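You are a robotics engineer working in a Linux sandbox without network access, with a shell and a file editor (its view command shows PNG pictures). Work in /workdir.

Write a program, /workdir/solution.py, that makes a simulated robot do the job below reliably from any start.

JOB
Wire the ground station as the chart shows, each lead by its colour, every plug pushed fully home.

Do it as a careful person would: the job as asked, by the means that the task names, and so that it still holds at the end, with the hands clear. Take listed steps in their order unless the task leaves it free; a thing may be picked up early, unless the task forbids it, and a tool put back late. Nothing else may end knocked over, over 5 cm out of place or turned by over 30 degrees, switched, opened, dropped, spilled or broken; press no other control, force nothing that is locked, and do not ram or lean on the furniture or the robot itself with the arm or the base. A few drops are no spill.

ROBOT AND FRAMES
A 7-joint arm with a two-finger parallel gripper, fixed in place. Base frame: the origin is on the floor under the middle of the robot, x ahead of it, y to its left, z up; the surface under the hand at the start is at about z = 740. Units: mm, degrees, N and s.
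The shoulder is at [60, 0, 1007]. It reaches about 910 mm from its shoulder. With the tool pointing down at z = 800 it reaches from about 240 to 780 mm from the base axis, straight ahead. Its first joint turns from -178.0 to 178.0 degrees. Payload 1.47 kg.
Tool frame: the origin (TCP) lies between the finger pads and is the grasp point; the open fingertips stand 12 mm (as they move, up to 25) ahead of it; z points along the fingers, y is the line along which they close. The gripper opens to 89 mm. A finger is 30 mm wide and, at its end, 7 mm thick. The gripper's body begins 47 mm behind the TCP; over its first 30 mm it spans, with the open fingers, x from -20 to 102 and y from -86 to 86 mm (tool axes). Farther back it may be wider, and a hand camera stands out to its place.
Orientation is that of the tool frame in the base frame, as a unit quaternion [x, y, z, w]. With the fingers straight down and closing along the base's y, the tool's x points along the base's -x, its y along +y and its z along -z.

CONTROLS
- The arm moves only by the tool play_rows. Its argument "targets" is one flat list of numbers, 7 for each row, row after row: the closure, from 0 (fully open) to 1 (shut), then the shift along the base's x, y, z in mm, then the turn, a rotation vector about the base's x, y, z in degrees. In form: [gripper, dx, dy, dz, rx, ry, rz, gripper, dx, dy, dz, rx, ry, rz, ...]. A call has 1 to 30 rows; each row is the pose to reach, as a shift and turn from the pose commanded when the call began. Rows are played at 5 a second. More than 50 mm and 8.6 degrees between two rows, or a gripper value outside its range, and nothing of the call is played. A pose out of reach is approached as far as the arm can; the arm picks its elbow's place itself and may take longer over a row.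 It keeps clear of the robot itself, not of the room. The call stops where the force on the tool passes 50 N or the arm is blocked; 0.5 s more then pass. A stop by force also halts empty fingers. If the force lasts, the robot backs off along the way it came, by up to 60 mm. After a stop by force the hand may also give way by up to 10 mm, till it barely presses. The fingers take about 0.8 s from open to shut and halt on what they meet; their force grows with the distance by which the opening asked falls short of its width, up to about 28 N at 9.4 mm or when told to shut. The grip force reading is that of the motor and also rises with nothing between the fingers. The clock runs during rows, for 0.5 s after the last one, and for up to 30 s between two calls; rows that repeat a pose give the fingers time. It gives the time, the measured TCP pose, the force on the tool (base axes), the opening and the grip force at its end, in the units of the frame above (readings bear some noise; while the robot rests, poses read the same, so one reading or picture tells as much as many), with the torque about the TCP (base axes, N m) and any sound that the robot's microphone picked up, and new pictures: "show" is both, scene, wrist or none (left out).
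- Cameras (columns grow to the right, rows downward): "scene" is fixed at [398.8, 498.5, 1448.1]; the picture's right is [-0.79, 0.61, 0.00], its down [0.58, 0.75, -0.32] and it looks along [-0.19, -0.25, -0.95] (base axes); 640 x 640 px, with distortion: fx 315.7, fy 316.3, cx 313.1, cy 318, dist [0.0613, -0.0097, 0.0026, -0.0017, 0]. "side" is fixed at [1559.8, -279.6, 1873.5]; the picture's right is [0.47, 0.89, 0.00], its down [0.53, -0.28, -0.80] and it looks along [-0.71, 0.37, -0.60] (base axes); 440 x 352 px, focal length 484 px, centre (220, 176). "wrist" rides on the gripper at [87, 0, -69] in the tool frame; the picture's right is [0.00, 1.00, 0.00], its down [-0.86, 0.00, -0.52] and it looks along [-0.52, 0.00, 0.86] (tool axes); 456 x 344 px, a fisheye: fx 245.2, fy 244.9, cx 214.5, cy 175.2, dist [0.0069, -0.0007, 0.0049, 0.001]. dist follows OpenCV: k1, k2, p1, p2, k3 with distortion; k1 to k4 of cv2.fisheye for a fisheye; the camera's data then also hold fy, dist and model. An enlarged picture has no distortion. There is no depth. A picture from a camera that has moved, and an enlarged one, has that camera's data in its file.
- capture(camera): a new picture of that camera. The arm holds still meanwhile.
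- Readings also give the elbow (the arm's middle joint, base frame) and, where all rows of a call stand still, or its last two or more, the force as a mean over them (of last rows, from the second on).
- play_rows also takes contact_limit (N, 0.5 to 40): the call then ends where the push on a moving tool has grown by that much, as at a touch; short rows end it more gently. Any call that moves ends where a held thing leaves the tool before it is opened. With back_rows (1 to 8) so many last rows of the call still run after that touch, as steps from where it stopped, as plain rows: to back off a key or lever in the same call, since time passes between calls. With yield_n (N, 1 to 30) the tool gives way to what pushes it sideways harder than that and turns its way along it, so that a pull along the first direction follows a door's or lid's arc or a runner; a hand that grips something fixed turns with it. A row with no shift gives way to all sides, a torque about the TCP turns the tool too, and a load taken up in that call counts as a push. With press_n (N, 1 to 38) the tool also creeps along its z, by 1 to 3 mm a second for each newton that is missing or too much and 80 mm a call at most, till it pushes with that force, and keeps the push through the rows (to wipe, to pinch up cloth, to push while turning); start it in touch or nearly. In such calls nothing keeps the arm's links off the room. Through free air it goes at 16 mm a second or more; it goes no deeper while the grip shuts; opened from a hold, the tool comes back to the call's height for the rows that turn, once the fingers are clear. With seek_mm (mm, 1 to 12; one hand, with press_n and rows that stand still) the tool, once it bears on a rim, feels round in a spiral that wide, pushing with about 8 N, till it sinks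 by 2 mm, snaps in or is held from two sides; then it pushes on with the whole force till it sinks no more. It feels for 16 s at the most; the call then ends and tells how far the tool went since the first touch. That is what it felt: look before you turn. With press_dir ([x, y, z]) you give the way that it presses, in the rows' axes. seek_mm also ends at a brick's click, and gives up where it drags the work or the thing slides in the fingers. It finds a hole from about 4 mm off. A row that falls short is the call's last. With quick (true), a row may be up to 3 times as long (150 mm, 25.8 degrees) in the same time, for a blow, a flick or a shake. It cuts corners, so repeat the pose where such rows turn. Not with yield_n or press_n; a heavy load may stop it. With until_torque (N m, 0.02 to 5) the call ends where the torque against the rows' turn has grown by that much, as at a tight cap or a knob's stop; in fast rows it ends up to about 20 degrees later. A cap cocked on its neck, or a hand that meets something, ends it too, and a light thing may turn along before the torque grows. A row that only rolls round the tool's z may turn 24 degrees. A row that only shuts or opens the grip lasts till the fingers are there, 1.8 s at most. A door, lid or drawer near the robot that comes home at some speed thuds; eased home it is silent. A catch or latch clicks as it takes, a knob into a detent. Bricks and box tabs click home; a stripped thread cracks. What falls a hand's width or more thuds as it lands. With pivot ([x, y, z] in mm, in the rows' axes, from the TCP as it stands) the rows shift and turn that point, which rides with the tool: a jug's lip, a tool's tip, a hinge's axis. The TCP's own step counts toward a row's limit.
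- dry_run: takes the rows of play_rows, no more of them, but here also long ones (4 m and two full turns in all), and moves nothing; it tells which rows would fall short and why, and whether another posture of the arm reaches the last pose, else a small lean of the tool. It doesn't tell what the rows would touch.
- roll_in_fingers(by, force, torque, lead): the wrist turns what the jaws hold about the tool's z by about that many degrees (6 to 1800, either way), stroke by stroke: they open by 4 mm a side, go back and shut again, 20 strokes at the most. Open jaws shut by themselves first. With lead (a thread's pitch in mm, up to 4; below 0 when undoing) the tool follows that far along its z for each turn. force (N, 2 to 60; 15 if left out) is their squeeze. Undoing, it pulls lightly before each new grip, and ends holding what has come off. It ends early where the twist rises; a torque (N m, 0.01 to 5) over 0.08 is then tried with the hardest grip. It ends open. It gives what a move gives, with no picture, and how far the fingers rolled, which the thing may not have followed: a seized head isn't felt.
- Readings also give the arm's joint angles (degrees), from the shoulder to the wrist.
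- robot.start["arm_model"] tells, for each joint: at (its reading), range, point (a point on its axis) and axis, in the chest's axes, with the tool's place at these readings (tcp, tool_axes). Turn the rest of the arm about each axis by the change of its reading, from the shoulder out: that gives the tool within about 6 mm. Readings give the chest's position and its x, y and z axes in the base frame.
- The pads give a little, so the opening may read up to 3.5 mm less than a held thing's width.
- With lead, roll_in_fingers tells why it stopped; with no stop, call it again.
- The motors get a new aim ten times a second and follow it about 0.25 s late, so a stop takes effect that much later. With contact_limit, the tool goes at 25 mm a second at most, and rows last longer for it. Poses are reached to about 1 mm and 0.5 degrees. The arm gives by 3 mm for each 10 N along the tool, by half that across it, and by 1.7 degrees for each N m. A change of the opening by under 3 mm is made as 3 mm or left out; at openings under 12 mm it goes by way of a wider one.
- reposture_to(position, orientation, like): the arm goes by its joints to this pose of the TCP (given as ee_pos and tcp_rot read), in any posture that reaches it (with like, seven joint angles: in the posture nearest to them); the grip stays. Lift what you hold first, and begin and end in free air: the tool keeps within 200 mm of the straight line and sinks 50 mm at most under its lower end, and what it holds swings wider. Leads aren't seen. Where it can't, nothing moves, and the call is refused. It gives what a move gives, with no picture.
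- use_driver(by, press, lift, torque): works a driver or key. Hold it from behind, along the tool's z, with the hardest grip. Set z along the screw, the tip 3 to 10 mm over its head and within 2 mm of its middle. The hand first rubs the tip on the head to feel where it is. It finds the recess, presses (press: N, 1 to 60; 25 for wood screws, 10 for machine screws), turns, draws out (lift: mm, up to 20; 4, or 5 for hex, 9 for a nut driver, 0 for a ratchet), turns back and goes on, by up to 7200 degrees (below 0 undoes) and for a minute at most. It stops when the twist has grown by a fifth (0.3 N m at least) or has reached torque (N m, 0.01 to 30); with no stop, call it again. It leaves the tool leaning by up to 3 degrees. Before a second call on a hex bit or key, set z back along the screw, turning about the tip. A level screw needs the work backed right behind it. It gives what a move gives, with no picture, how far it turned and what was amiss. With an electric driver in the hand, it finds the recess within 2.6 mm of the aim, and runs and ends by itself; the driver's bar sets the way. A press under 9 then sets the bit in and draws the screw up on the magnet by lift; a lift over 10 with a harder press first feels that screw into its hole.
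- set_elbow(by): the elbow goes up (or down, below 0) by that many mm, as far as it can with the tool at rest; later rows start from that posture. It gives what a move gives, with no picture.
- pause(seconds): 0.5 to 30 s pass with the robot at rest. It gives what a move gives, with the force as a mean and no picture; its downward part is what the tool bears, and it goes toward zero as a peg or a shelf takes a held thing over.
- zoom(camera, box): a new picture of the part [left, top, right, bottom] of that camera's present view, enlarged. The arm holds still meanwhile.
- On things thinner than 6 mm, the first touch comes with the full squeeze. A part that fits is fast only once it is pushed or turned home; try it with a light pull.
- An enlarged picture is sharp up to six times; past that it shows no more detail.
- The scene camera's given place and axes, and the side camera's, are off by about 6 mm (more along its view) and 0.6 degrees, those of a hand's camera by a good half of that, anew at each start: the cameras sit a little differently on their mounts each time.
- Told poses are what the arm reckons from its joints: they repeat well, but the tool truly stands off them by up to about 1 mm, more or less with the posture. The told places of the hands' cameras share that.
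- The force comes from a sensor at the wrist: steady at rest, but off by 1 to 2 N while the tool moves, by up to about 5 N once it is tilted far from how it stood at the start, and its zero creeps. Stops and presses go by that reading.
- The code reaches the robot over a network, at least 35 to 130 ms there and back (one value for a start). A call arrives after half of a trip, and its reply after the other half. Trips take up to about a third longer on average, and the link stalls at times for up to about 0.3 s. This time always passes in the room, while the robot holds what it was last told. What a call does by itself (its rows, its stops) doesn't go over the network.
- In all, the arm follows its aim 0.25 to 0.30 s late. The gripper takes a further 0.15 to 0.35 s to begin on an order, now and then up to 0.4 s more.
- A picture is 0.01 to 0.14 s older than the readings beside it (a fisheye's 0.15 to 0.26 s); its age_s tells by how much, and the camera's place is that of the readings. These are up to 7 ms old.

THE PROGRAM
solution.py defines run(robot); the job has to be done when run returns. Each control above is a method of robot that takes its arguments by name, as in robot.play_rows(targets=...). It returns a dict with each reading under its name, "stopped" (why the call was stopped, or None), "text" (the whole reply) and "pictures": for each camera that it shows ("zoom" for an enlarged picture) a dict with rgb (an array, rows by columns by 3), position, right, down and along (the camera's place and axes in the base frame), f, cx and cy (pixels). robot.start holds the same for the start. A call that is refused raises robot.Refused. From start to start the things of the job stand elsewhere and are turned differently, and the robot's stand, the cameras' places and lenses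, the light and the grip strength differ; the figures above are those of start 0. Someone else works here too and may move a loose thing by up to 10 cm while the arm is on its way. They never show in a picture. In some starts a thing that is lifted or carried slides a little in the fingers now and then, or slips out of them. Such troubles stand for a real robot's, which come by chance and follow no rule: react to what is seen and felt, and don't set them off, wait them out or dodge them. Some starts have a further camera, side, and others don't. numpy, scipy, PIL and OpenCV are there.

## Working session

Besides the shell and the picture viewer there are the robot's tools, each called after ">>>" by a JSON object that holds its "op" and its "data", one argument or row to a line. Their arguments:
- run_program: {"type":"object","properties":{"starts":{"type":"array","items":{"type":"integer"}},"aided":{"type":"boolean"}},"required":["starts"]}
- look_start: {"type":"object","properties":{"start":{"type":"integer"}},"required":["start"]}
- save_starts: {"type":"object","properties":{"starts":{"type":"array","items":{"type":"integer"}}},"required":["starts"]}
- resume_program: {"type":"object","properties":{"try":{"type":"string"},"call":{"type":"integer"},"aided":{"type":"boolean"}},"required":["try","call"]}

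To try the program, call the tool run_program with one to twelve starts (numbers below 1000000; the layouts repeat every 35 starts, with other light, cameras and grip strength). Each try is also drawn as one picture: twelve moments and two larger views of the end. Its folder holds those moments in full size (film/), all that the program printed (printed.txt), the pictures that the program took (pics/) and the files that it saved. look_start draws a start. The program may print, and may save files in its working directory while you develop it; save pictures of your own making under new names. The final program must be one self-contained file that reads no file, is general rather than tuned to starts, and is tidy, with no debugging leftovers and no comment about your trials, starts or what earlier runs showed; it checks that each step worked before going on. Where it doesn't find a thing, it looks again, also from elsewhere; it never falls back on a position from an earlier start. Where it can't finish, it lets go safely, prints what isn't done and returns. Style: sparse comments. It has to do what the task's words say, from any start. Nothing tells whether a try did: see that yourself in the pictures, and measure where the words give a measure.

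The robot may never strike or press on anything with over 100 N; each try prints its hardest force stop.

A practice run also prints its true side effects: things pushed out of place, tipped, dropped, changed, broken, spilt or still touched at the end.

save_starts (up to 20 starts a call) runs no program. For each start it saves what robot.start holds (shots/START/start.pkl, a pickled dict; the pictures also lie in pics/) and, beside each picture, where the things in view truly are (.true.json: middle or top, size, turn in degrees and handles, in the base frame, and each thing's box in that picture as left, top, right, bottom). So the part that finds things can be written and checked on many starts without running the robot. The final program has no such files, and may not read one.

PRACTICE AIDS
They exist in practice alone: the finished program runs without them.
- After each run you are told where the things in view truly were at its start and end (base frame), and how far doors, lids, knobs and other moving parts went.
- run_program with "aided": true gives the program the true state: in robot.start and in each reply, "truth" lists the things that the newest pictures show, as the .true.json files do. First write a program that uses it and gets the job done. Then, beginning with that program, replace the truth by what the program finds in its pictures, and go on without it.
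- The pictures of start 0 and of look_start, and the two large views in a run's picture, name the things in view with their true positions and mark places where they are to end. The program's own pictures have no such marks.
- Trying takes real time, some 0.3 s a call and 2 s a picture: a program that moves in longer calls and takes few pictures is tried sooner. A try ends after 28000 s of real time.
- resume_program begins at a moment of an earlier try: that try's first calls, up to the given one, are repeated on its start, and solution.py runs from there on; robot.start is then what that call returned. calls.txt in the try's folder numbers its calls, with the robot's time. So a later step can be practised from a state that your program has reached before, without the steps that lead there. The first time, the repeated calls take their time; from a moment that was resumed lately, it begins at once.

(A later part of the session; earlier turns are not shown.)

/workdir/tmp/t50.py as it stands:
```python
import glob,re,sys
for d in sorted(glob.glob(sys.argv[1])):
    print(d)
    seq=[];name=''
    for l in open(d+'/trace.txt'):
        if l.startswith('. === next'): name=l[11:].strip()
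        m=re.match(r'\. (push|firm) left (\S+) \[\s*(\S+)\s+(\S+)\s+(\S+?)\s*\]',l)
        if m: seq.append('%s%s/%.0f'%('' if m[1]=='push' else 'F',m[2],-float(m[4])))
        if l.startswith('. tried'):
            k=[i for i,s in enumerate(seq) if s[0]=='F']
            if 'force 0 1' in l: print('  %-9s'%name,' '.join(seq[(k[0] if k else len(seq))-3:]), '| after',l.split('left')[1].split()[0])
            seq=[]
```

>>> {"op": "run_program", "data": {
  "starts": [210,237]
}}

```text
start 210: the program ran to its end; ended at 1037 s after 671 calls; force stops 0; side effects: none; picture: runs/041_start210/film.png
truly, at the start (base frame, mm): red lead middle [265.0, 430.0, 743.0]; red plug middle [23.0, 415.0, 746.0], turned 94.0 degrees; red plug middle [507.0, 450.0, 747.0], turned -83.0 degrees; yellow lead middle [339.0, 290.0, 743.0]; yellow plug middle [94.0, 307.0, 746.0], turned 86.0 degrees; yellow plug middle [583.0, 273.0, 746.0], turned -94.0 degrees; blue lead middle [259.0, 346.0, 743.0]; blue plug middle [17.0, 338.0, 746.0], turned 92.0 degrees; blue plug middle [502.0, 354.0, 746.0], turned -88.0 degrees; orange lead middle [493.0, 418.0, 743.0]; orange plug middle [250.0, 415.0, 746.0], turned 93.0 degrees; orange plug middle [735.0, 412.0, 746.0], turned -92.0 degrees; purple lead middle [359.0, 443.0, 743.0]; purple plug middle [114.0, 450.0, 746.0], turned 89.0 degrees; purple plug middle [603.0, 438.0, 746.0], turned -85.0 degrees
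truly, at the end (base frame, mm): red lead middle [265.0, 392.0, 757.0]; red plug middle [130.0, 475.0, 780.0], turned 0.0 degrees; red plug middle [310.0, 475.0, 780.0], turned 97.0 degrees; yellow lead middle [287.0, 367.0, 758.0]; yellow plug middle [180.0, 477.0, 780.0], turned 0.0 degrees; yellow plug middle [434.0, 477.0, 780.0], turned 0.0 degrees; blue lead middle [372.0, 357.0, 757.0]; blue plug middle [262.0, 475.0, 779.0], turned 0.0 degrees; blue plug middle [482.0, 475.0, 780.0], turned 0.0 degrees; orange lead middle [492.0, 375.0, 754.0]; orange plug middle [358.0, 475.0, 780.0], turned 0.0 degrees; orange plug middle [612.0, 475.0, 780.0], turned 0.0 degrees; purple lead middle [565.0, 357.0, 758.0]; purple plug middle [530.0, 477.0, 780.0], turned 0.0 degrees; purple plug middle [662.0, 477.0, 780.0], turned 0.0 degrees
All leads are plugged in as the chart shows.

start 237: the program ran to its end; ended at 1329 s after 833 calls; force stops 0; side effects: none; picture: runs/041_start237/film.png
truly, at the start (base frame, mm): red lead middle [175.0, 379.0, 743.0]; red plug middle [-68.0, 373.0, 746.0], turned 92.0 degrees; red plug middle [418.0, 385.0, 746.0], turned -89.0 degrees; yellow lead middle [324.0, 428.0, 743.0]; yellow plug middle [80.0, 408.0, 746.0], turned 95.0 degrees; yellow plug middle [568.0, 447.0, 746.0], turned -86.0 degrees; blue lead middle [316.0, 543.0, 743.0]; blue plug middle [73.0, 553.0, 746.0], turned 88.0 degrees; blue plug middle [558.0, 534.0, 746.0], turned -92.0 degrees; orange lead middle [228.0, 565.0, 743.0]; orange plug middle [-15.0, 567.0, 746.0], turned 90.0 degrees; orange plug middle [471.0, 563.0, 746.0], turned -90.0 degrees; purple lead middle [145.0, 533.0, 743.0]; purple plug middle [-99.0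, 557.0, 746.0], turned 85.0 degrees; purple plug middle [389.0, 510.0, 746.0], turned -96.0 degrees
truly, at the end (base frame, mm): red lead middle [87.0, 459.0, 761.0]; red plug middle [-20.0, 575.0, 780.0], turned 0.0 degrees; red plug middle [160.0, 575.0, 780.0], turned 0.0 degrees; yellow lead middle [158.0, 461.0, 761.0]; yellow plug middle [30.0, 577.0, 780.0], turned 0.0 degrees; yellow plug middle [284.0, 577.0, 780.0], turned 0.0 degrees; blue lead middle [282.0, 508.0, 761.0]; blue plug middle [112.0, 575.0, 780.0], turned 0.0 degrees; blue plug middle [332.0, 575.0, 780.0], turned 0.0 degrees; orange lead middle [309.0, 471.0, 757.0]; orange plug middle [208.0, 575.0, 780.0], turned 0.0 degrees; orange plug middle [462.0, 575.0, 780.0], turned 0.0 degrees; purple lead middle [382.0, 486.0, 761.0]; purple plug middle [380.0, 577.0, 780.0], turned 0.0 degrees; purple plug middle [511.0, 577.0, 780.0], turned -1.0 degrees
All leads are plugged in as the chart shows.
```

```bash
cd /workdir && python3 rs.py runs/041*; python3 tmp/t50.py 'runs/041_start210'; awk '/survey #/{n++} n==2||n==3' runs/041_start210/trace.txt | grep -v "option\|pic$" | cut -c1-170 | head -50; sed -n '78,135p' runs/040_start210/calls.txt | awk '{printf "%s:%s%s ", $1,$2,substr($4,1,1)}'
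```

```text
== runs/041_start210 14
#87 red 3 (10,8,0,0,0) c2.1/0.4 t0.37 o18.4 !fingers didn't shut on what 
#215 red 3 (28,8,0,0,0) c4.5/0.66 tug(15,([-139,-113.]),([-38,-9])) t2.82 o17.9 !fingers didn't shut on what 
#240 red 3 (37,8,12,0,0) c5.5/0.75 tug(15,([-139,-114]),([-38,-10])) t0.43 o13.1 x x IN
#352 purple 7 (10,-8,0,0,0) c3.4/0.72 tug(5,([118,-102]),([192,-55])) t0.56 o3.2 TUG
#530 blue 6 (37,0,0,0,0) c6.5/1.37 tug(6,([-8,-142]),([-39,-2.])) t0.46 o3.2 TUG
#611 blue 2 (10,0,0,0,0) c0.0/0.0 t0.58 o12.9 IN real 1192 s, cpu 46 s, sim 1037 s
== runs/041_start237 21
#137 orange 8 (47,20,12,0,0) c8.0/0.0 notug t0.15 o13.6 !plug didn't come up
#165 orange 8 (47,8,24,0,0) c5.1/0.74 notug t3.85 o14.0 !fingers didn't shut on what 
#190 orange 8 (19,20,0,12,0) c7.9/0.19 notug t3.6 o14.0 laid[321,-95,6]
#269 orange 4 (37,-26,0,12,0) c11.3/0.01 tug(5,([103.,-88.]),([151,-130])) t0.86 o3.2 TUG
#397 purple 7 (10,0,-12,0,4) c2.6/0.21 tug(3,([72,-102]),([154.,-43])) !cable can't be taken there
#414 purple 7 (10,0,-12,0,4) c2.6/0.21 tug(4,([130,-118]),([124.,-101])) t0.86 o3.2 TUG
#444 purple 7 (10,0,0,0,0) c10.0/3.01 tug(4,([262,-233]),([187,70])) t0.66 o3.2 TUG
#474 purple 7 (10,0,0,0,4) c2.6/0.31 t4.18 !something is in way of finge
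#495 purple 7 (19,0,12,0,4) c4.5/0.45 tug(1,([297,-174]),([70,-37])) t0.66 o2.8 TUG
#622 blue 2 (0,-8,0,22,0) c5.2/0.0 tug(8,([243,-78]),([66,-45.])) t0.32 o13.2 laid[-21,-95,6]
#751 yellow 1 (10,0,0,0,4) c3.3/0.41 t7.28 !something is in way of finge
#774 yellow 1 (37,0,0,0,0) c1.5/0.15 t0.61 o13.2 IN real 1523 s, cpu 78 s, sim 1329 s
runs/041_start210
  red 0     5.2/17 4.7/20 0.6/17 F0.6/23 F0.4/29 | after 0.3
  yellow 1  4.6/13 4.4/17 1.7/16 F0.6/20 F0.6/26 | after 0.6
  yellow 5  4.4/20 4.3/23 0.3/21 F0.2/26 F0.3/31 | after 0.1
  red 3     4.7/9 3.5/11 0.4/12 F0.3/18 F0.2/22 | after 0.2
  purple 9  4.5/16 3.8/19 -0.5/16 F-0.6/20 F-0.5/25 | after -0.5
  purple 7  4.7/14 4.4/18 0.4/15 F0.4/19 F0.4/24 | after 0.3
  orange 4  4.9/12 3.9/15 0.2/14 F0.2/17 F0.0/21 | after 0.2
  orange 8  4.7/10 3.6/14 -0.0/10 F-0.1/16 F-0.3/21 | after -0.3
  blue 6    4.6/17 2.2/17 0.7/18 F0.6/22 F0.5/27 | after 0.8
  blue 2    5.1/16 4.5/19 0.4/16 F0.4/22 F0.3/27 | after 0.4
. survey #87 [0] 9
. === next red 3
   #88 131s rp [114.8 -75.2 155.8] [ 54  16  -2 111 -10  47  57] dq 0   
. close [ 2.  -0.6  0. ] ((10, 8, 0, 0, 0), 2.1, 'clutter', 0.4, 'bite', 161)
. hover costs [0.5 0.5 0.6] [0.  0.  0.1]
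   #91 134s rp [181.  -62.   94.4] [ 46  27  -1 107  -2  33  46] dq 0   
. refine [-1.6  0.9  0. ] 1.3
   #95 136s rows [181.1 -59.7  78.7] [0.4, -0.1, -0.6] 22.1 [ 45  29   0 107  -2  31  44]  
   #96 138s rows [179.7 -55.3  47.4] [0.1, 0.2, -0.2] 22.1 [ 46  33   0 107  -2  27  45]  
   #97 142s rows [180.1 -52.7  29.7] [0.0, -0.4, 0.1] 18.9 [ 46  36   0 106  -2  25  45] stopped in row 12: touch 
. touch 0.37
   #98 144s rows [180.2 -52.6  29.7] [0.2, -0.03, -0.17] 18.4 [ 46  36   0 106  -2  25  45]  
. opening 18.4
. TROUBLE the fingers didn't shut on what they were to take
   #99 146s rows [180.4 -52.7  29.8] [-0.14, -0.65, 1.59] 22.1 [ 46  36   0 106  -2  26  45]  
   #100 147s rows [180.  -52.4  52.9] [0.0, 0.2, -0.4] 22.1 [ 46  33   0 106  -2  28  45]  
   #101 148s rows [180.8 -52.8  54. ] [-0.1, 0.1, -0.3] 22.1 [ 46  33   0 106  -2  28  45]  
   #102 157s rows [180.7 -52.9 250.3] [0.2, 0.6, 0.2] 22.1 [45 18  1 94 -2 55 44]  
   #103 160s rp [ 290.2 -185.1  270.3] [ 19  24   8  81  11  69 -68] dq 3   
   #108 164s rp [-150.5 -186.   269.9] [ 73 -44  -3 150   3  59 -21] dq 1   
. survey #112 [0] 9
. === next yellow 1
   #113 170s rp [-140.2 -182.4  156.4] [  68  -19   -2  148   10   56 -120] dq 1   
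. close [-0.3  1.4  0. ] ((10, 0, 0, 0, 0), 0.0, 'clutter', 0.0, 'bite', 181)
. hover costs [0.  0.1 0.1] [0. 0. 0.]
   #116 172s rp [-205.  -184.5   92.4] [  78  -16   -2  158   14   41 -111] dq 1   
. refine [ 0.1 -0.2  0. ] -0.2
   #120 175s rows [-204.6 -183.8   76.7] [0.2, 0.1, 0.5] 18.9 [  79  -13   -2  159   16   36 -112]  
   #121 177s rows [-205.2 -184.5   45.9] [0.3, 0.0, 0.0] 18.9 [  80   -7   -2  160   20   30 -115]  
   #122 180s rows [-204.6 -183.4   27.5] [-0.1, -0.3, 0.3] 18.9 [  81   -2   -2  160   23   26 -118] stopped in row 11: touch 
. touch 0.28
   #123 181s rows [-204.5 -183.2   28.6] [-0.4, 0.1, 0.4] 18.9 [  80   -3   -2  160   23   26 -118]  
   #124 184s rows [-204.5 -183.2   28.6] [-0.19, 0.14, 0.12] 12.9 [  80   -3   -2  160   23   26 -118]  
. opening 12.9
   #125 186s rows [-204.6 -183.1   73.8] [0.1, 0.5, -0.5] 12.9 [  78  -12   -1  159   16   36 -112]  
. hold [ 0.3 -0.4  0. ] [-0.2  0.1  0.   0. ] raw [0.2 0.6 0.5 0.5]
   #128 189s rows [-204.6 -183.5  112.5] [0.7, -0.1, -0.6] 12.9 [  77  -19   -1  157   14   45 -110]  
. carry miss 0.41
   #129 190s rows [-198.9 -174.2  111.5] [0.3, -0.3, 0.2] 12.9 [  76  -18    0  156   14   43 -104]  
. carry miss 1.07
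   #130 193s rows [-164.6 -121.4  113.3] [-0.1, 0.2, 0.1] 13.1 [ 70 -10   4 150  16  35 -68]  
. carry miss 0.87
   #131 196s rows [-130.5  -68.   112.4] [0.5, 0.1, -0.4] 13.1 [ 65  -1   9 142   6  29 -21]  
. carry miss 0.49
   #132 198s rows [-129.7  -68.4   97.5] [0.1, 0.4, -0.5] 13.1 [ 64   1   9 143   6  27 -21]  
. carry miss 0.62
. hold [ 0.2 -0.5 -0.2] [-0.3  0.1  0.1  0. ] raw [0.1 0.5 0.5 0.4]
   #134 200s rows [-130.1  -47.2   68.6] [0.1, 0.2, -0.2] 13.1 [ 65   9   9 139   3  22 -19]  
   #135 202s rows [-129.9  -43.    62.6] [0.1, -0.1, -0.11] 13.1 [ 65  10  10 139   4  21 -19]  
   #136 204s rows [-129.9  -33.9   62.1] [0.9, -0.3, -0.4] 13.1 [ 65  12   9 137   3  22 -18] stopped in row 7: touch 
78:122.5r 79:123.7p 80:123.8c 81:124.0z 82:124.1z 83:127.2r 84:128.4p 85:128.5c 86:128.6z 87:128.8z 88:134.6r 89:135.7p 90:135.9z 91:137.2r 92:138.3p 93:138.5d 94:138.6z 95:140.3p 96:142.3p 97:145.3p 98:147.8p 99:149.5p 100:151.0p 101:159.7p 102:162.9r 103:164.1p 104:164.2c 105:164.3z 106:164.5z 107:166.8r 108:168.0p 109:168.1c 110:168.3z 111:168.4z 112:172.5r 113:173.7p 114:173.8z 115:175.8r 116:176.9p 117:177.1d 118:177.2z 119:178.4p 120:180.5p 121:183.1p 122:185.9p 123:187.7p 124:189.2p 125:190.3p 126:198.8p 127:202.4r 128:203.5p 129:203.7c 130:203.8z 131:204.0z 132:206.3r 133:207.4p 134:207.6c 135:207.7z 
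```

```bash
cd /workdir && cat > solution.py <<'E'
def run(robot):
    print(robot.start["text"][:700])
E
python3 - <<'E'
L=[l.split() for l in open('/workdir/runs/040_start210/calls.txt') if l[0].isdigit()]
t=0;out=''
for l in L:
    if l[3]=='play_rows': out+='%.1f '%(float(l[1])-t)
    elif l[3]=='capture' and not out.endswith('| '): out+='\n%s| '%l[0]
    elif l[3]=='zoom' and not out.endswith(('| ','z ')): out+='z '
    t=float(l[1])
print(out)
E
```

```text
2.0 z 
28| 1.1 2.1 3.0 1.1 2.5 2.7 z 2.2 1.2 2.2 2.3 1.3 z 2.1 2.5 2.2 1.7 1.5 1.5 1.5 1.4 1.5 1.4 1.5 1.5 1.5 1.4 1.5 1.5 1.4 2.7 1.5 1.1 7.3 
80| 1.7 2.0 3.0 2.5 1.7 1.5 8.7 
104| 1.2 2.1 2.6 2.8 1.8 1.5 1.1 8.5 
129| 1.1 2.1 2.9 1.1 2.5 2.6 z 2.2 1.1 3.2 3.2 1.3 z 2.1 1.7 2.1 1.4 1.5 1.5 1.5 1.4 1.5 1.5 1.4 1.5 1.5 1.4 1.9 1.5 7.4 
177| 1.6 2.1 3.0 1.1 2.5 2.7 z 2.2 1.8 3.9 3.9 1.3 z 2.2 1.6 2.2 1.5 1.5 1.4 1.5 1.5 1.4 1.5 1.5 1.4 1.5 1.5 1.4 1.5 1.5 1.4 1.5 2.3 1.5 1.0 7.4 
231| 1.2 2.9 2.9 1.1 2.6 1.5 2.5 1.4 1.9 1.4 8.8 
261| 1.2 2.0 3.0 2.7 2.6 z 2.3 3.8 3.7 1.3 z 2.1 1.7 2.3 1.4 1.5 1.5 1.4 1.5 1.5 1.4 1.5 1.5 1.4 1.5 2.1 1.4 7.4 
307| 1.7 2.0 3.1 2.7 2.6 z 2.2 2.3 2.4 1.3 z 2.2 1.6 2.5 1.4 1.5 1.4 1.5 1.5 1.5 1.4 1.5 1.5 1.4 1.5 1.5 1.5 1.9 1.4 7.4 
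355| 4.6 
372| 1.1 2.1 3.0 1.1 2.7 1.4 8.1 1.4 2.1 1.5 8.8 
402| 1.1 2.1 2.6 2.7 2.7 z 2.2 2.4 2.6 1.3 z 2.3 1.7 2.0 1.5 1.5 1.4 1.5 1.5 1.4 1.5 1.4 1.5 1.5 1.4 1.5 1.5 1.6 1.5 7.3 
450| 1.1 2.1 2.7 2.4 2.7 z 2.3 1.3 2.7 2.8 1.3 z 2.2 1.6 2.0 1.5 1.4 1.5 1.5 1.4 1.5 1.5 1.4 1.5 1.5 1.4 1.5 1.9 1.4 7.3 
498| 1.3 2.1 3.0 1.1 2.7 2.6 z 2.3 2.2 3.5 2.1 z 2.2 1.6 2.1 1.4 1.5 1.5 1.4 1.5 1.5 1.4 1.5 1.5 1.4 1.5 1.5 1.8 1.5 7.3 
546| 1.2 2.0 3.1 1.1 2.4 2.7 z 2.3 3.6 4.2 4.4 1.4 z 2.9 1.7 2.1 1.5 1.4 1.5 1.5 1.4 1.5 1.4 1.5 1.5 1.5 1.4 1.5 1.4 2.8 1.4 1.1 7.4 
597| 1.7 2.0 3.1 1.1 2.4 2.7 z 2.2 1.7 3.7 1.2 z 2.0 1.7 2.2 1.5 1.4 1.5 1.5 1.4 1.5 1.5 1.5 1.4 1.5 1.5 1.4 1.5 1.9 1.4 7.4 z 5.8 
```

>>> {"op": "resume_program", "data": {
  "try": "040_start210",
  "call": 126
}}

```text
start 210: the program ran to its end; ended at 199 s after 0 calls; force stops 0; side effects: none; picture: runs/042_start210/film.png
truly, at the start (base frame, mm): red lead middle [265.0, 430.0, 743.0]; red plug middle [23.0, 415.0, 746.0], turned 94.0 degrees; red plug middle [507.0, 450.0, 747.0], turned -83.0 degrees; yellow lead middle [339.0, 290.0, 743.0]; yellow plug middle [94.0, 307.0, 746.0], turned 86.0 degrees; yellow plug middle [583.0, 273.0, 746.0], turned -94.0 degrees; blue lead middle [259.0, 346.0, 743.0]; blue plug middle [17.0, 338.0, 746.0], turned 92.0 degrees; blue plug middle [502.0, 354.0, 746.0], turned -88.0 degrees; orange lead middle [493.0, 418.0, 743.0]; orange plug middle [250.0, 415.0, 746.0], turned 93.0 degrees; orange plug middle [735.0, 412.0, 746.0], turned -92.0 degrees; purple lead middle [359.0, 443.0, 743.0]; purple plug middle [114.0, 450.0, 746.0], turned 89.0 degrees; purple plug middle [603.0, 438.0, 746.0], turned -85.0 degrees
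truly, at the end (base frame, mm): red lead middle [271.0, 422.0, 750.0]; red plug middle [130.0, 475.0, 780.0], turned 0.0 degrees; red plug middle [500.0, 442.0, 748.0], turned -86.0 degrees; yellow lead middle [339.0, 290.0, 743.0]; yellow plug middle [94.0, 307.0, 746.0], turned 86.0 degrees; yellow plug middle [583.0, 273.0, 746.0], turned -94.0 degrees; blue lead middle [259.0, 346.0, 743.0]; blue plug middle [17.0, 338.0, 746.0], turned 92.0 degrees; blue plug middle [502.0, 354.0, 746.0], turned -88.0 degrees; orange lead middle [493.0, 417.0, 743.0]; orange plug middle [250.0, 412.0, 746.0], turned 94.0 degrees; orange plug middle [735.0, 412.0, 746.0], turned -92.0 degrees; purple lead middle [359.0, 443.0, 743.0]; purple plug middle [114.0, 450.0, 746.0], turned 89.0 degrees; purple plug middle [603.0, 438.0, 746.0], turned -85.0 degrees
clock: 198.8
ee_pos: [485.8, 437.2, 990.5]
tcp_rot: [0.968, 0.013, 0.238, -0.077]
wrist_force: [-0.3, -0.2, -0.2]
wrist_torque: [0.02, -0.05, -0.04]
opening: 22.1
grasp_force: 0.0
joint angles: [69.3, 10.9, -21.4, 110.3, -17.9, 35.6, 60.0]
elbow: [113.9, 89.9, 1286.0]
joints allow a turn about the tool's z of: [120.0, -240.0]
chest position: [-0.1, 0.1, 1007.0]
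chest axes: [[1.0, 0.0, 0.0], [0.0, 1.0, 0.0], [0.0, 0.0, 1.0]]
```

>>> {"op": "resume_program", "data": {
  "try": "040_start210",
  "call": 260
}}

```text
start 210: the program ran to its end; ended at 413 s after 0 calls; force stops 0; side effects: none; picture: runs/043_start210/film.png
truly, at the start (base frame, mm): red lead middle [265.0, 430.0, 743.0]; red plug middle [23.0, 415.0, 746.0], turned 94.0 degrees; red plug middle [507.0, 450.0, 747.0], turned -83.0 degrees; yellow lead middle [339.0, 290.0, 743.0]; yellow plug middle [94.0, 307.0, 746.0], turned 86.0 degrees; yellow plug middle [583.0, 273.0, 746.0], turned -94.0 degrees; blue lead middle [259.0, 346.0, 743.0]; blue plug middle [17.0, 338.0, 746.0], turned 92.0 degrees; blue plug middle [502.0, 354.0, 746.0], turned -88.0 degrees; orange lead middle [493.0, 418.0, 743.0]; orange plug middle [250.0, 415.0, 746.0], turned 93.0 degrees; orange plug middle [735.0, 412.0, 746.0], turned -92.0 degrees; purple lead middle [359.0, 443.0, 743.0]; purple plug middle [114.0, 450.0, 746.0], turned 89.0 degrees; purple plug middle [603.0, 438.0, 746.0], turned -85.0 degrees
truly, at the end (base frame, mm): red lead middle [247.0, 408.0, 751.0]; red plug middle [130.0, 475.0, 780.0], turned -1.0 degrees; red plug middle [472.0, 444.0, 749.0], turned -82.0 degrees; yellow lead middle [308.0, 362.0, 758.0]; yellow plug middle [180.0, 477.0, 780.0], turned 0.0 degrees; yellow plug middle [434.0, 477.0, 780.0], turned 0.0 degrees; blue lead middle [259.0, 346.0, 743.0]; blue plug middle [17.0, 338.0, 746.0], turned 92.0 degrees; blue plug middle [502.0, 354.0, 746.0], turned -88.0 degrees; orange lead middle [493.0, 415.0, 743.0]; orange plug middle [252.0, 393.0, 746.0], turned 103.0 degrees; orange plug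 middle [735.0, 412.0, 746.0], turned -92.0 degrees; purple lead middle [359.0, 443.0, 743.0]; purple plug middle [114.0, 450.0, 746.0], turned 89.0 degrees; purple plug middle [603.0, 438.0, 746.0], turned -85.0 degrees
clock: 412.9
ee_pos: [159.3, 305.2, 1010.3]
tcp_rot: [0.702, 0.7, 0.09, -0.093]
wrist_force: [0.0, -0.2, 0.0]
mean force: [0.21, -0.19, -0.02]
wrist_torque: [0.02, -0.01, -0.02]
opening: 22.1
grasp_force: 0.0
joint angles: [70.7, -43.2, -1.9, 150.1, 4.9, 59.3, -22.6]
elbow: [8.1, -154.1, 1255.9]
chest position: [-0.1, 0.1, 1007.0]
chest axes: [[1.0, 0.0, 0.0], [0.0, 1.0, 0.0], [0.0, 0.0, 1.0]]
```

>>> {"op": "resume_program", "data": {
  "try": "040_start210",
  "call": 662
}}

```text
start 210: the program ran to its end; ended at 1031 s after 0 calls; force stops 1, the hardest at 50 N; side effects: none; picture: runs/044_start210/film.png
truly, at the start (base frame, mm): red lead middle [265.0, 430.0, 743.0]; red plug middle [23.0, 415.0, 746.0], turned 94.0 degrees; red plug middle [507.0, 450.0, 747.0], turned -83.0 degrees; yellow lead middle [339.0, 290.0, 743.0]; yellow plug middle [94.0, 307.0, 746.0], turned 86.0 degrees; yellow plug middle [583.0, 273.0, 746.0], turned -94.0 degrees; blue lead middle [259.0, 346.0, 743.0]; blue plug middle [17.0, 338.0, 746.0], turned 92.0 degrees; blue plug middle [502.0, 354.0, 746.0], turned -88.0 degrees; orange lead middle [493.0, 418.0, 743.0]; orange plug middle [250.0, 415.0, 746.0], turned 93.0 degrees; orange plug middle [735.0, 412.0, 746.0], turned -92.0 degrees; purple lead middle [359.0, 443.0, 743.0]; purple plug middle [114.0, 450.0, 746.0], turned 89.0 degrees; purple plug middle [603.0, 438.0, 746.0], turned -85.0 degrees
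truly, at the end (base frame, mm): red lead middle [257.0, 385.0, 757.0]; red plug middle [130.0, 475.0, 780.0], turned 0.0 degrees; red plug middle [310.0, 475.0, 780.0], turned 0.0 degrees; yellow lead middle [289.0, 371.0, 759.0]; yellow plug middle [180.0, 477.0, 780.0], turned 0.0 degrees; yellow plug middle [434.0, 477.0, 780.0], turned 1.0 degrees; blue lead middle [364.0, 358.0, 758.0]; blue plug middle [262.0, 475.0, 779.0], turned 0.0 degrees; blue plug middle [481.0, 475.0, 780.0], turned -1.0 degrees; orange lead middle [482.0, 375.0, 756.0]; orange plug middle [358.0, 475.0, 779.0], turned -1.0 degrees; orange plug middle [612.0, 475.0, 780.0], turned 0.0 degrees; purple lead middle [558.0, 359.0, 761.0]; purple plug middle [530.0, 477.0, 780.0], turned 0.0 degrees; purple plug middle [662.0, 477.0, 780.0], turned -1.0 degrees
clock: 1031.0
ee_pos: [648.6, 348.2, 990.1]
tcp_rot: [0.592, 0.776, 0.131, -0.171]
wrist_force: [-0.3, -0.2, -0.3]
wrist_torque: [0.03, -0.03, -0.02]
opening: 22.1
grasp_force: 0.0
joint angles: [19.0, 42.9, 6.5, 55.9, 20.6, 78.3, -85.2]
elbow: [282.9, 82.9, 1186.0]
joints allow a turn about the tool's z of: [270.0, -100.0]
chest position: [-0.1, 0.1, 1007.0]
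chest axes: [[1.0, 0.0, 0.0], [0.0, 1.0, 0.0], [0.0, 0.0, 1.0]]
stops so far: 1, the hardest at 50 N
```

```bash
cd /workdir && grep -A1 reposture_to runs/040_start210/calls.txt | awk '$4=="reposture_to"{if(p)print "PP at",$1; p=1; next} $4=="pause"{p=0;next} $1!="--"{if(p)print "P then",$0; p=0}'; sed -n '198,232p' runs/040_start210/calls.txt | awk '{printf "%s:%s%s ", $1,$2,substr($4,1,1)}'; echo; ls runs/043_start210; head -3 runs/043_start210/calls.txt; diff <(head -260 runs/040_start210/calls.txt) <(head -260 runs/043_start210/calls.txt) | head -8
```

```text
198:303.7z 199:303.9d 200:306.1p 201:307.9p 202:311.8p 203:315.7p 204:317.0p 205:317.1z 206:319.3p 207:320.9p 208:323.1p 209:324.6p 210:326.1p 211:327.5p 212:329.0p 213:330.5p 214:331.9p 215:333.4p 216:334.9p 217:336.3p 218:337.8p 219:339.3p 220:340.7p 221:342.2p 222:343.7p 223:345.1p 224:346.6p 225:348.9p 226:350.4p 227:351.4p 228:358.8p 229:361.0r 230:362.1p 231:362.3c 232:362.4z 
calls.txt
film
film.png
printed.txt
solution.py
1 2.0 s play_rows
2 5.9 s reposture_to
3 7.1 s pause
```

>>> {"op": "resume_program", "data": {
  "try": "040_start210",
  "call": 449
}}

```text
start 210: the program ran to its end; ended at 709 s after 0 calls; force stops 1, the hardest at 50 N; side effects: none; picture: runs/045_start210/film.png
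truly, at the start (base frame, mm): red lead middle [265.0, 430.0, 743.0]; red plug middle [23.0, 415.0, 746.0], turned 94.0 degrees; red plug middle [507.0, 450.0, 747.0], turned -83.0 degrees; yellow lead middle [339.0, 290.0, 743.0]; yellow plug middle [94.0, 307.0, 746.0], turned 86.0 degrees; yellow plug middle [583.0, 273.0, 746.0], turned -94.0 degrees; blue lead middle [259.0, 346.0, 743.0]; blue plug middle [17.0, 338.0, 746.0], turned 92.0 degrees; blue plug middle [502.0, 354.0, 746.0], turned -88.0 degrees; orange lead middle [493.0, 418.0, 743.0]; orange plug middle [250.0, 415.0, 746.0], turned 93.0 degrees; orange plug middle [735.0, 412.0, 746.0], turned -92.0 degrees; purple lead middle [359.0, 443.0, 743.0]; purple plug middle [114.0, 450.0, 746.0], turned 89.0 degrees; purple plug middle [603.0, 438.0, 746.0], turned -85.0 degrees
truly, at the end (base frame, mm): red lead middle [245.0, 388.0, 758.0]; red plug middle [130.0, 475.0, 780.0], turned 0.0 degrees; red plug middle [310.0, 475.0, 780.0], turned -2.0 degrees; yellow lead middle [285.0, 369.0, 760.0]; yellow plug middle [180.0, 477.0, 780.0], turned 0.0 degrees; yellow plug middle [434.0, 477.0, 780.0], turned 0.0 degrees; blue lead middle [259.0, 346.0, 743.0]; blue plug middle [17.0, 338.0, 746.0], turned 92.0 degrees; blue plug middle [502.0, 354.0, 746.0], turned -88.0 degrees; orange lead middle [488.0, 391.0, 743.0]; orange plug middle [247.0, 361.0, 747.0], turned 93.0 degrees; orange plug middle [730.0, 412.0, 746.0], turned -90.0 degrees; purple lead middle [613.0, 355.0, 757.0]; purple plug middle [530.0, 477.0, 780.0], turned 0.0 degrees; purple plug middle [662.0, 477.0, 780.0], turned 0.0 degrees
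clock: 708.6
ee_pos: [600.1, 305.0, 1010.4]
tcp_rot: [0.7, 0.702, 0.09, -0.094]
wrist_force: [-0.4, 0.3, -0.1]
mean force: [-0.05, 0.29, -0.26]
wrist_torque: [-0.05, -0.06, -0.02]
opening: 22.1
grasp_force: 0.0
joint angles: [30.9, 24.0, -8.1, 80.7, 18.2, 70.6, -71.8]
elbow: [207.1, 78.9, 1253.9]
chest position: [-0.1, 0.1, 1007.0]
chest axes: [[1.0, 0.0, 0.0], [0.0, 1.0, 0.0], [0.0, 0.0, 1.0]]
stops so far: 1, the hardest at 50 N
```

>>> {"op": "resume_program", "data": {
  "try": "040_start210",
  "call": 355
}}

```text
start 210: the program ran to its end; ended at 560 s after 0 calls; force stops 1, the hardest at 50 N; side effects: none; picture: runs/046_start210/film.png
truly, at the start (base frame, mm): red lead middle [265.0, 430.0, 743.0]; red plug middle [23.0, 415.0, 746.0], turned 94.0 degrees; red plug middle [507.0, 450.0, 747.0], turned -83.0 degrees; yellow lead middle [339.0, 290.0, 743.0]; yellow plug middle [94.0, 307.0, 746.0], turned 86.0 degrees; yellow plug middle [583.0, 273.0, 746.0], turned -94.0 degrees; blue lead middle [259.0, 346.0, 743.0]; blue plug middle [17.0, 338.0, 746.0], turned 92.0 degrees; blue plug middle [502.0, 354.0, 746.0], turned -88.0 degrees; orange lead middle [493.0, 418.0, 743.0]; orange plug middle [250.0, 415.0, 746.0], turned 93.0 degrees; orange plug middle [735.0, 412.0, 746.0], turned -92.0 degrees; purple lead middle [359.0, 443.0, 743.0]; purple plug middle [114.0, 450.0, 746.0], turned 89.0 degrees; purple plug middle [603.0, 438.0, 746.0], turned -85.0 degrees
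truly, at the end (base frame, mm): red lead middle [244.0, 393.0, 757.0]; red plug middle [130.0, 475.0, 780.0], turned 0.0 degrees; red plug middle [310.0, 475.0, 780.0], turned -3.0 degrees; yellow lead middle [285.0, 368.0, 759.0]; yellow plug middle [180.0, 477.0, 780.0], turned 0.0 degrees; yellow plug middle [434.0, 477.0, 780.0], turned 0.0 degrees; blue lead middle [259.0, 346.0, 743.0]; blue plug middle [17.0, 338.0, 746.0], turned 92.0 degrees; blue plug middle [502.0, 354.0, 746.0], turned -88.0 degrees; orange lead middle [489.0, 399.0, 743.0]; orange plug middle [248.0, 377.0, 747.0], turned 89.0 degrees; orange plug middle [731.0, 412.0, 746.0], turned -91.0 degrees; purple lead middle [489.0, 394.0, 750.0]; purple plug middle [254.0, 433.0, 746.0], turned 75.0 degrees; purple plug middle [662.0, 477.0, 780.0], turned -1.0 degrees
taken
```

```bash
cd /workdir && sed -n '266,402p' runs/040_start210/calls.txt | awk '{printf "%s:%.1f%s ", $1,$2-t,substr($4,1,2); t=$2}' | sed 's/[0-9]*:[0-9.]*\(zo\|ca\|dr\) /. /g'
```

```text
. . . 269:5.4re 270:1.1pa . 272:2.0re 273:1.1pa . . 276:1.2pl 277:2.0pl 278:3.0pl 279:2.7pl 280:2.6pl . . 283:2.3pl 284:3.8pl 285:3.7pl 286:1.3pl . 288:2.1pl 289:1.7pl 290:2.3pl 291:1.4pl 292:1.5pl 293:1.5pl 294:1.4pl 295:1.5pl 296:1.5pl 297:1.4pl 298:1.5pl 299:1.5pl 300:1.4pl 301:1.5pl 302:2.1pl 303:1.4pl 304:7.4pl 305:1.8re 306:1.2pa . . . 310:2.3re 311:1.2pa . . . 315:3.9re 316:1.2pa . 318:2.3re 319:1.1pa . . 322:1.7pl 323:2.0pl 324:3.1pl 325:2.7pl 326:2.6pl . . 329:2.2pl 330:2.3pl 331:2.4pl 332:1.3pl . 334:2.2pl 335:1.6pl 336:2.5pl 337:1.4pl 338:1.5pl 339:1.4pl 340:1.5pl 341:1.5pl 342:1.5pl 343:1.4pl 344:1.5pl 345:1.5pl 346:1.4pl 347:1.5pl 348:1.5pl 349:1.5pl 350:1.9pl 351:1.4pl 352:7.4pl 353:1.9re 354:1.1pa . . . 358:2.4re 359:1.1pa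 . . . 363:3.9re 364:1.2pa . 366:1.6re 367:1.1pa . 369:4.6pl 370:1.9re 371:1.1pa . . . 375:2.5re 376:1.1pa . . . 380:4.0re 381:1.2pa . 383:2.8re 384:1.1pa . 386:5.4re 387:1.2pa . 389:1.1pl 390:2.1pl 391:3.0pl 392:1.1pl 393:2.7pl 394:1.4pl 395:8.1pl 396:1.4pl 397:2.1pl 398:1.5pl 399:8.8pl 400:3.1re 401:1.3pa . 
```

>>> {"op": "resume_program", "data": {
  "try": "040_start210",
  "call": 325
}}

```text
start 210: the program ran to its end; ended at 509 s after 0 calls; force stops 1, the hardest at 50 N; side effects: gs purple lead b is still touched; picture: runs/047_start210/film.png
truly, at the start (base frame, mm): red lead middle [265.0, 430.0, 743.0]; red plug middle [23.0, 415.0, 746.0], turned 94.0 degrees; red plug middle [507.0, 450.0, 747.0], turned -83.0 degrees; yellow lead middle [339.0, 290.0, 743.0]; yellow plug middle [94.0, 307.0, 746.0], turned 86.0 degrees; yellow plug middle [583.0, 273.0, 746.0], turned -94.0 degrees; blue lead middle [259.0, 346.0, 743.0]; blue plug middle [17.0, 338.0, 746.0], turned 92.0 degrees; blue plug middle [502.0, 354.0, 746.0], turned -88.0 degrees; orange lead middle [493.0, 418.0, 743.0]; orange plug middle [250.0, 415.0, 746.0], turned 93.0 degrees; orange plug middle [735.0, 412.0, 746.0], turned -92.0 degrees; purple lead middle [359.0, 443.0, 743.0]; purple plug middle [114.0, 450.0, 746.0], turned 89.0 degrees; purple plug middle [603.0, 438.0, 746.0], turned -85.0 degrees
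truly, at the end (base frame, mm): red lead middle [244.0, 393.0, 757.0]; red plug middle [130.0, 475.0, 780.0], turned 0.0 degrees; red plug middle [310.0, 475.0, 780.0], turned -3.0 degrees; yellow lead middle [285.0, 368.0, 759.0]; yellow plug middle [180.0, 477.0, 780.0], turned 0.0 degrees; yellow plug middle [434.0, 477.0, 780.0], turned 0.0 degrees; blue lead middle [259.0, 346.0, 743.0]; blue plug middle [17.0, 338.0, 746.0], turned 92.0 degrees; blue plug middle [502.0, 354.0, 746.0], turned -88.0 degrees; orange lead middle [489.0, 399.0, 743.0]; orange plug middle [248.0, 377.0, 747.0], turned 89.0 degrees; orange plug middle [731.0, 412.0, 746.0], turned -91.0 degrees; purple lead middle [360.0, 437.0, 743.0]; purple plug middle [115.0, 450.0, 746.0], turned 89.0 degrees; purple plug middle [602.0, 440.0, 747.0], turned -72.0 degrees
clock: 509.3
ee_pos: [583.8, 431.9, 770.3]
tcp_rot: [0.908, 0.112, 0.383, -0.124]
wrist_force: [-0.1, 0.6, 1.8]
mean force: [-0.23, 0.38, 1.53]
wrist_torque: [0.0, -0.02, -0.07]
opening: 13.1
grasp_force: 27.9
joint angles: [65.2, 49.9, -24.1, 111.1, 12.3, -21.2, 29.1]
elbow: [186.1, 221.9, 1158.9]
joints allow a turn about the tool's z of: [290.0, -340.0]
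chest position: [-0.1, 0.1, 1007.0]
chest axes: [[1.0, 0.0, 0.0], [0.0, 1.0, 0.0], [0.0, 0.0, 1.0]]
stops so far: 1, the hardest at 50 N
```

>>> {"op": "resume_program", "data": {
  "try": "040_start210",
  "call": 279
}}

```text
start 210: the program ran to its end; ended at 436 s after 0 calls; force stops 1, the hardest at 50 N; side effects: gs red lead b is still touched; gs purple lead is still touched; picture: runs/048_start210/film.png
truly, at the start (base frame, mm): red lead middle [265.0, 430.0, 743.0]; red plug middle [23.0, 415.0, 746.0], turned 94.0 degrees; red plug middle [507.0, 450.0, 747.0], turned -83.0 degrees; yellow lead middle [339.0, 290.0, 743.0]; yellow plug middle [94.0, 307.0, 746.0], turned 86.0 degrees; yellow plug middle [583.0, 273.0, 746.0], turned -94.0 degrees; blue lead middle [259.0, 346.0, 743.0]; blue plug middle [17.0, 338.0, 746.0], turned 92.0 degrees; blue plug middle [502.0, 354.0, 746.0], turned -88.0 degrees; orange lead middle [493.0, 418.0, 743.0]; orange plug middle [250.0, 415.0, 746.0], turned 93.0 degrees; orange plug middle [735.0, 412.0, 746.0], turned -92.0 degrees; purple lead middle [359.0, 443.0, 743.0]; purple plug middle [114.0, 450.0, 746.0], turned 89.0 degrees; purple plug middle [603.0, 438.0, 746.0], turned -85.0 degrees
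truly, at the end (base frame, mm): red lead middle [248.0, 409.0, 751.0]; red plug middle [130.0, 475.0, 780.0], turned -1.0 degrees; red plug middle [473.0, 445.0, 747.0], turned 80.0 degrees; yellow lead middle [308.0, 362.0, 758.0]; yellow plug middle [180.0, 477.0, 780.0], turned 0.0 degrees; yellow plug middle [434.0, 477.0, 780.0], turned 0.0 degrees; blue lead middle [259.0, 346.0, 743.0]; blue plug middle [17.0, 338.0, 746.0], turned 92.0 degrees; blue plug middle [502.0, 354.0, 746.0], turned -88.0 degrees; orange lead middle [493.0, 415.0, 743.0]; orange plug middle [252.0, 393.0, 746.0], turned 103.0 degrees; orange plug middle [735.0, 412.0, 746.0], turned -92.0 degrees; purple lead middle [359.0, 443.0, 743.0]; purple plug middle [114.0, 450.0, 746.0], turned 89.0 degrees; purple plug middle [603.0, 438.0, 746.0], turned -85.0 degrees
clock: 436.3
ee_pos: [463.8, 441.1, 771.1]
tcp_rot: [0.991, 0.067, 0.082, -0.078]
wrist_force: [0.4, 0.6, 2.2]
mean force: [0.3, 0.53, 1.94]
wrist_torque: [-0.07, -0.1, -0.05]
opening: 13.6
grasp_force: 27.9
joint angles: [46.9, 32.9, 0.7, 110.8, -0.9, 23.3, 40.4]
elbow: [198.1, 148.9, 1224.9]
joints allow a turn about the tool's z of: [170.0, -250.0]
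chest position: [-0.1, 0.1, 1007.0]
chest axes: [[1.0, 0.0, 0.0], [0.0, 1.0, 0.0], [0.0, 0.0, 1.0]]
stops so far: 1, the hardest at 50 N
```

>>> {"op": "resume_program", "data": {
  "try": "040_start210",
  "call": 278
}}

```text
start 210: the program ran to its end; ended at 434 s after 0 calls; force stops 1, the hardest at 50 N; side effects: none; picture: runs/049_start210/film.png
truly, at the start (base frame, mm): red lead middle [265.0, 430.0, 743.0]; red plug middle [23.0, 415.0, 746.0], turned 94.0 degrees; red plug middle [507.0, 450.0, 747.0], turned -83.0 degrees; yellow lead middle [339.0, 290.0, 743.0]; yellow plug middle [94.0, 307.0, 746.0], turned 86.0 degrees; yellow plug middle [583.0, 273.0, 746.0], turned -94.0 degrees; blue lead middle [259.0, 346.0, 743.0]; blue plug middle [17.0, 338.0, 746.0], turned 92.0 degrees; blue plug middle [502.0, 354.0, 746.0], turned -88.0 degrees; orange lead middle [493.0, 418.0, 743.0]; orange plug middle [250.0, 415.0, 746.0], turned 93.0 degrees; orange plug middle [735.0, 412.0, 746.0], turned -92.0 degrees; purple lead middle [359.0, 443.0, 743.0]; purple plug middle [114.0, 450.0, 746.0], turned 89.0 degrees; purple plug middle [603.0, 438.0, 746.0], turned -85.0 degrees
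truly, at the end (base frame, mm): red lead middle [247.0, 408.0, 751.0]; red plug middle [130.0, 475.0, 780.0], turned -1.0 degrees; red plug middle [472.0, 444.0, 749.0], turned -82.0 degrees; yellow lead middle [308.0, 362.0, 758.0]; yellow plug middle [180.0, 477.0, 780.0], turned 0.0 degrees; yellow plug middle [434.0, 477.0, 780.0], turned 0.0 degrees; blue lead middle [259.0, 346.0, 743.0]; blue plug middle [17.0, 338.0, 746.0], turned 92.0 degrees; blue plug middle [502.0, 354.0, 746.0], turned -88.0 degrees; orange lead middle [493.0, 415.0, 743.0]; orange plug middle [252.0, 393.0, 746.0], turned 103.0 degrees; orange plug middle [735.0, 412.0, 746.0], turned -92.0 degrees; purple lead middle [359.0, 443.0, 743.0]; purple plug middle [114.0, 450.0, 746.0], turned 89.0 degrees; purple plug middle [603.0, 438.0, 746.0], turned -85.0 degrees
clock: 433.6
ee_pos: [463.5, 441.2, 770.2]
tcp_rot: [0.991, 0.067, 0.081, -0.078]
wrist_force: [-0.2, 0.0, -0.1]
wrist_torque: [-0.02, -0.03, -0.04]
opening: 22.1
grasp_force: 0.0
joint angles: [46.8, 33.0, 0.7, 110.8, -0.8, 23.2, 40.4]
elbow: [198.9, 148.9, 1224.0]
joints allow a turn about the tool's z of: [170.0, -250.0]
chest position: [-0.1, 0.1, 1007.0]
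chest axes: [[1.0, 0.0, 0.0], [0.0, 1.0, 0.0], [0.0, 0.0, 1.0]]
stops so far: 1, the hardest at 50 N
stopped in row 12: the force on the tool passed its limit at 50 N (the readings are from after the stop); the commanded pose is now the measured one
```

```bash
cd /workdir && grep -n "^class Style" -A85 src/60_grasp.py | cut -d- -f2- | head -72
```

```text
32:class Style(NamedTuple):
    """How the fingers take a plug: leaning back or sideways, askew, shifted along it, raised above cables."""
    tilt: float
    roll: float
    skew: float
    shift: float
    rise: float

    @property
    def askew(self):
        return min(abs(self.skew), 180 - abs(self.skew))

    @property
    def rough(self):
        """Whether it only serves to move the plug to a better place."""
        return abs(self.roll) > 8 or abs(self.skew) > 24 or self.shift != 0 or self.rise > 0 and self.tilt > 28

    @property
    def cost(self):
        return (self.tilt / 30 + (self.roll / 9) ** 2 / 2 + (self.askew / 14) ** 2 / 2
                + abs(self.shift) / 20 + self.rise / 3)


STYLES = [style for style in itertools.starmap(Style, itertools.product(
    (0, *TILTS), (0, 8, -8, 14, -14, 20, -20, 26, -26), (0, 12, -12, 24, -24, 36, -36, 180),
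    (0, 12, 22, -8, -17), (0, 4))) if not (style.rise and style.roll)]


class Grasp:
    """A way to take a lying plug. Its turn against the fingers, if any, goes as they shut."""

    def __init__(self, plug, style, width=2 * PLUG_HALF[1]):
        self.plug, self.style, self.cost = plug, style, np.inf
        held = nominal_hold(plug.colour, style.tilt)
        self.R = tool_axes(plug.heading + style.skew, style.tilt, style.roll)
        slope, askew = np.tan(np.radians(style.tilt)), np.radians(style.askew)
        front = 2 * FINGER_HALF * held.axes[0, 0]
        self.span = PLUG_HALF[0] - 4.5 - front + np.array([-12 * slope, min(12 / (slope + 0.01), front)])
        self.opening = width / np.cos(askew) + np.ptp(self.span) * np.tan(askew) + 6.5 + abs(style.roll) / 12
        self.middle = plug.centre + (self.span.mean() + style.shift) * plug.axes[:, 0]
        self.up = self.R @ held.axes[:, 2]
        p = self.middle - self.R @ (held.centre + self.span.mean() * held.axes[:, 0])
        hand = hand_points(self.opening) @ self.R.T
        lift = (TABLE + TABLE_GAP + style.rise - p[2] - hand[:, 2].min()) / self.up[2]
        self.p = p + lift * self.up
        self.hand, self.hover = self.p + hand, self.p + HOVER * self.up
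        stroke = self.opening / 2 - PLUG_HALF[1]
        self.sink = stroke * np.tan(np.radians(abs(style.roll))) + TABLE_GAP * bool(style.roll)
        axes = held.axes * ([-1, -1, 1] if style.skew == 180 else 1)
        middle = held.centre + held.axes @ [self.span.mean(), 0, self.sink - lift]
        self.held = Plug(plug.colour, middle - (self.span.mean() + style.shift) * axes[:, 0], axes)

    def bite(self):
        """The area of the plug's side that a finger covers, in square millimetres."""
        side = sheet(self.held.centre, *self.held.axes.T[::2], np.arange(-12.5, 13), np.arange(-5, 5.5))
        return ((np.abs(side[..., 0]) < FINGER_HALF) & (side[..., 2] < TIP)).sum()

    def clutter(self):
        """The area of other leads that would get under the fingers or between them, in square centimetres."""
        plug, half = self.plug, np.ptp(self.span) / 2 + 1
        others = plug.view.others(plug.colour)
        ground = lying(plug.colour, *self.middle[:2], plug.heading + self.style.skew)
        across = np.arange(-self.opening / 2 - 7, self.opening / 2 + 7.5)
        seen = [plug.view.sample(others, ground.patch(np.arange(-half, half), across, height)) for height in (-4, 4)]
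        area = (np.mean(seen, 0) * (1 + ramp(np.abs(across), 12, 8))[:, None]).sum() / 100
        on_top = plug.view.sample(others, plug.patch(np.arange(-28, 20), (-1, 0, 1), 5)).mean(0).sum()
        return area * (ramp(on_top, 0, 2.5).clip(0.2) if self.style.rise else 1)

    def strikes(self, points):
        """Whether any of the points would get under the fingers or between them."""
        x, y, z = ((points - self.p - np.multiply.outer([0, 6], self.up)[:, None]) @ self.R).T
        return ((np.abs(x) < FINGER_HALF + 1) & (np.abs(y) < self.opening / 2 + 7.5) & (z < TIP)).any()
```

```bash
cd /workdir && cat > solution.py <<'E'
import numpy as np
def run(robot):
    p0 = np.array(robot.start["ee_pos"]); c = 1 - 22.1 / 88.8
    d = np.array([463.5, 441.2, 770.2]) - p0; print(p0, d, np.linalg.norm(d)); d /= np.linalg.norm(d)
    p = p0
    def go(goal, step, **k):
        nonlocal p
        s = goal - p; n = int(min(np.ceil(np.linalg.norm(s) / step), 29)) or 1
        r = robot.play_rows(targets=[float(x) for i in range(1, n + 2) for x in (c, *(s * min(i, n) / n), 0, 0, 0)], **k)
        p = np.array(r["ee_pos"]); return r
    rng = np.random.default_rng(0)
    for step in (2.0, 1.0, 4.0):
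        out = []
        for k in range(10):
            off = rng.normal(size=3) * [1, 1, 0.3] * (k > 1)
            r = go(p0 + off + 22 * d, step, contact_limit=3)
            s = r["stopped"] or "-"
            out.append("%s z%.1f" % ("LIMIT " + s[40:70] if "limit" in s else "t" if "-" != s else "-", p[2]))
            go(p0 + off, 20)
        print(step, out)
E
```

```text
(no output)
```

>>> {"op": "resume_program", "data": {
  "try": "040_start210",
  "call": 277
}}

```text
start 210: the program ran to its end; ended at 565 s after 60 calls; force stops 0; side effects: none; picture: runs/050_start210/film.png
truly, at the start (base frame, mm): red lead middle [265.0, 430.0, 743.0]; red plug middle [23.0, 415.0, 746.0], turned 94.0 degrees; red plug middle [507.0, 450.0, 747.0], turned -83.0 degrees; yellow lead middle [339.0, 290.0, 743.0]; yellow plug middle [94.0, 307.0, 746.0], turned 86.0 degrees; yellow plug middle [583.0, 273.0, 746.0], turned -94.0 degrees; blue lead middle [259.0, 346.0, 743.0]; blue plug middle [17.0, 338.0, 746.0], turned 92.0 degrees; blue plug middle [502.0, 354.0, 746.0], turned -88.0 degrees; orange lead middle [493.0, 418.0, 743.0]; orange plug middle [250.0, 415.0, 746.0], turned 93.0 degrees; orange plug middle [735.0, 412.0, 746.0], turned -92.0 degrees; purple lead middle [359.0, 443.0, 743.0]; purple plug middle [114.0, 450.0, 746.0], turned 89.0 degrees; purple plug middle [603.0, 438.0, 746.0], turned -85.0 degrees
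truly, at the end (base frame, mm): red lead middle [248.0, 408.0, 751.0]; red plug middle [130.0, 475.0, 780.0], turned -1.0 degrees; red plug middle [473.0, 445.0, 748.0], turned -83.0 degrees; yellow lead middle [308.0, 362.0, 758.0]; yellow plug middle [180.0, 477.0, 780.0], turned 0.0 degrees; yellow plug middle [434.0, 477.0, 780.0], turned 0.0 degrees; blue lead middle [259.0, 346.0, 743.0]; blue plug middle [17.0, 338.0, 746.0], turned 92.0 degrees; blue plug middle [502.0, 354.0, 746.0], turned -88.0 degrees; orange lead middle [493.0, 415.0, 743.0]; orange plug middle [252.0, 393.0, 746.0], turned 103.0 degrees; purple lead middle [359.0, 443.0, 743.0]; purple plug middle [114.0, 450.0, 746.0], turned 89.0 degrees; purple plug middle [603.0, 438.0, 746.0], turned -85.0 degrees
[463.9 439.4 788.8] [ -0.4   1.8 -18.6] 18.69117438792963
2.0 ['t z770.0', 't z769.9', 't z771.3', 't z769.7', 't z769.9', 't z769.9', 't z770.4', 't z769.8', 't z770.0', 't z770.0']
1.0 ['t z769.8', 't z769.9', 't z769.9', 't z769.8', 't z770.0', 't z770.4', 't z770.6', 't z770.0', 't z770.1', 't z769.9']
4.0 ['t z769.9', 't z770.0', 't z770.9', 't z770.0', 't z770.1', 't z770.0', 't z770.3', 't z770.0', 't z769.9', 't z770.1']
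```

```bash
cd /workdir && cp tmp/final_040.py solution.py && python3 - <<'E'
import cv2,numpy as np
ids=[[765,768,771,800],[840,843,871,911],[937,943,974,980]]
def im(n):
    i=cv2.imread(f'runs/040_start237/pics/{n}_zoom.png'); i=cv2.resize(i,(400,400)); cv2.putText(i,str(n),(5,20),0,0.7,(255,255,255),2); return i
cv2.imwrite('tmp/h237.png',np.vstack([np.hstack([im(n) for n in r]) for r in ids]))
E
```

```text
(no output)
```

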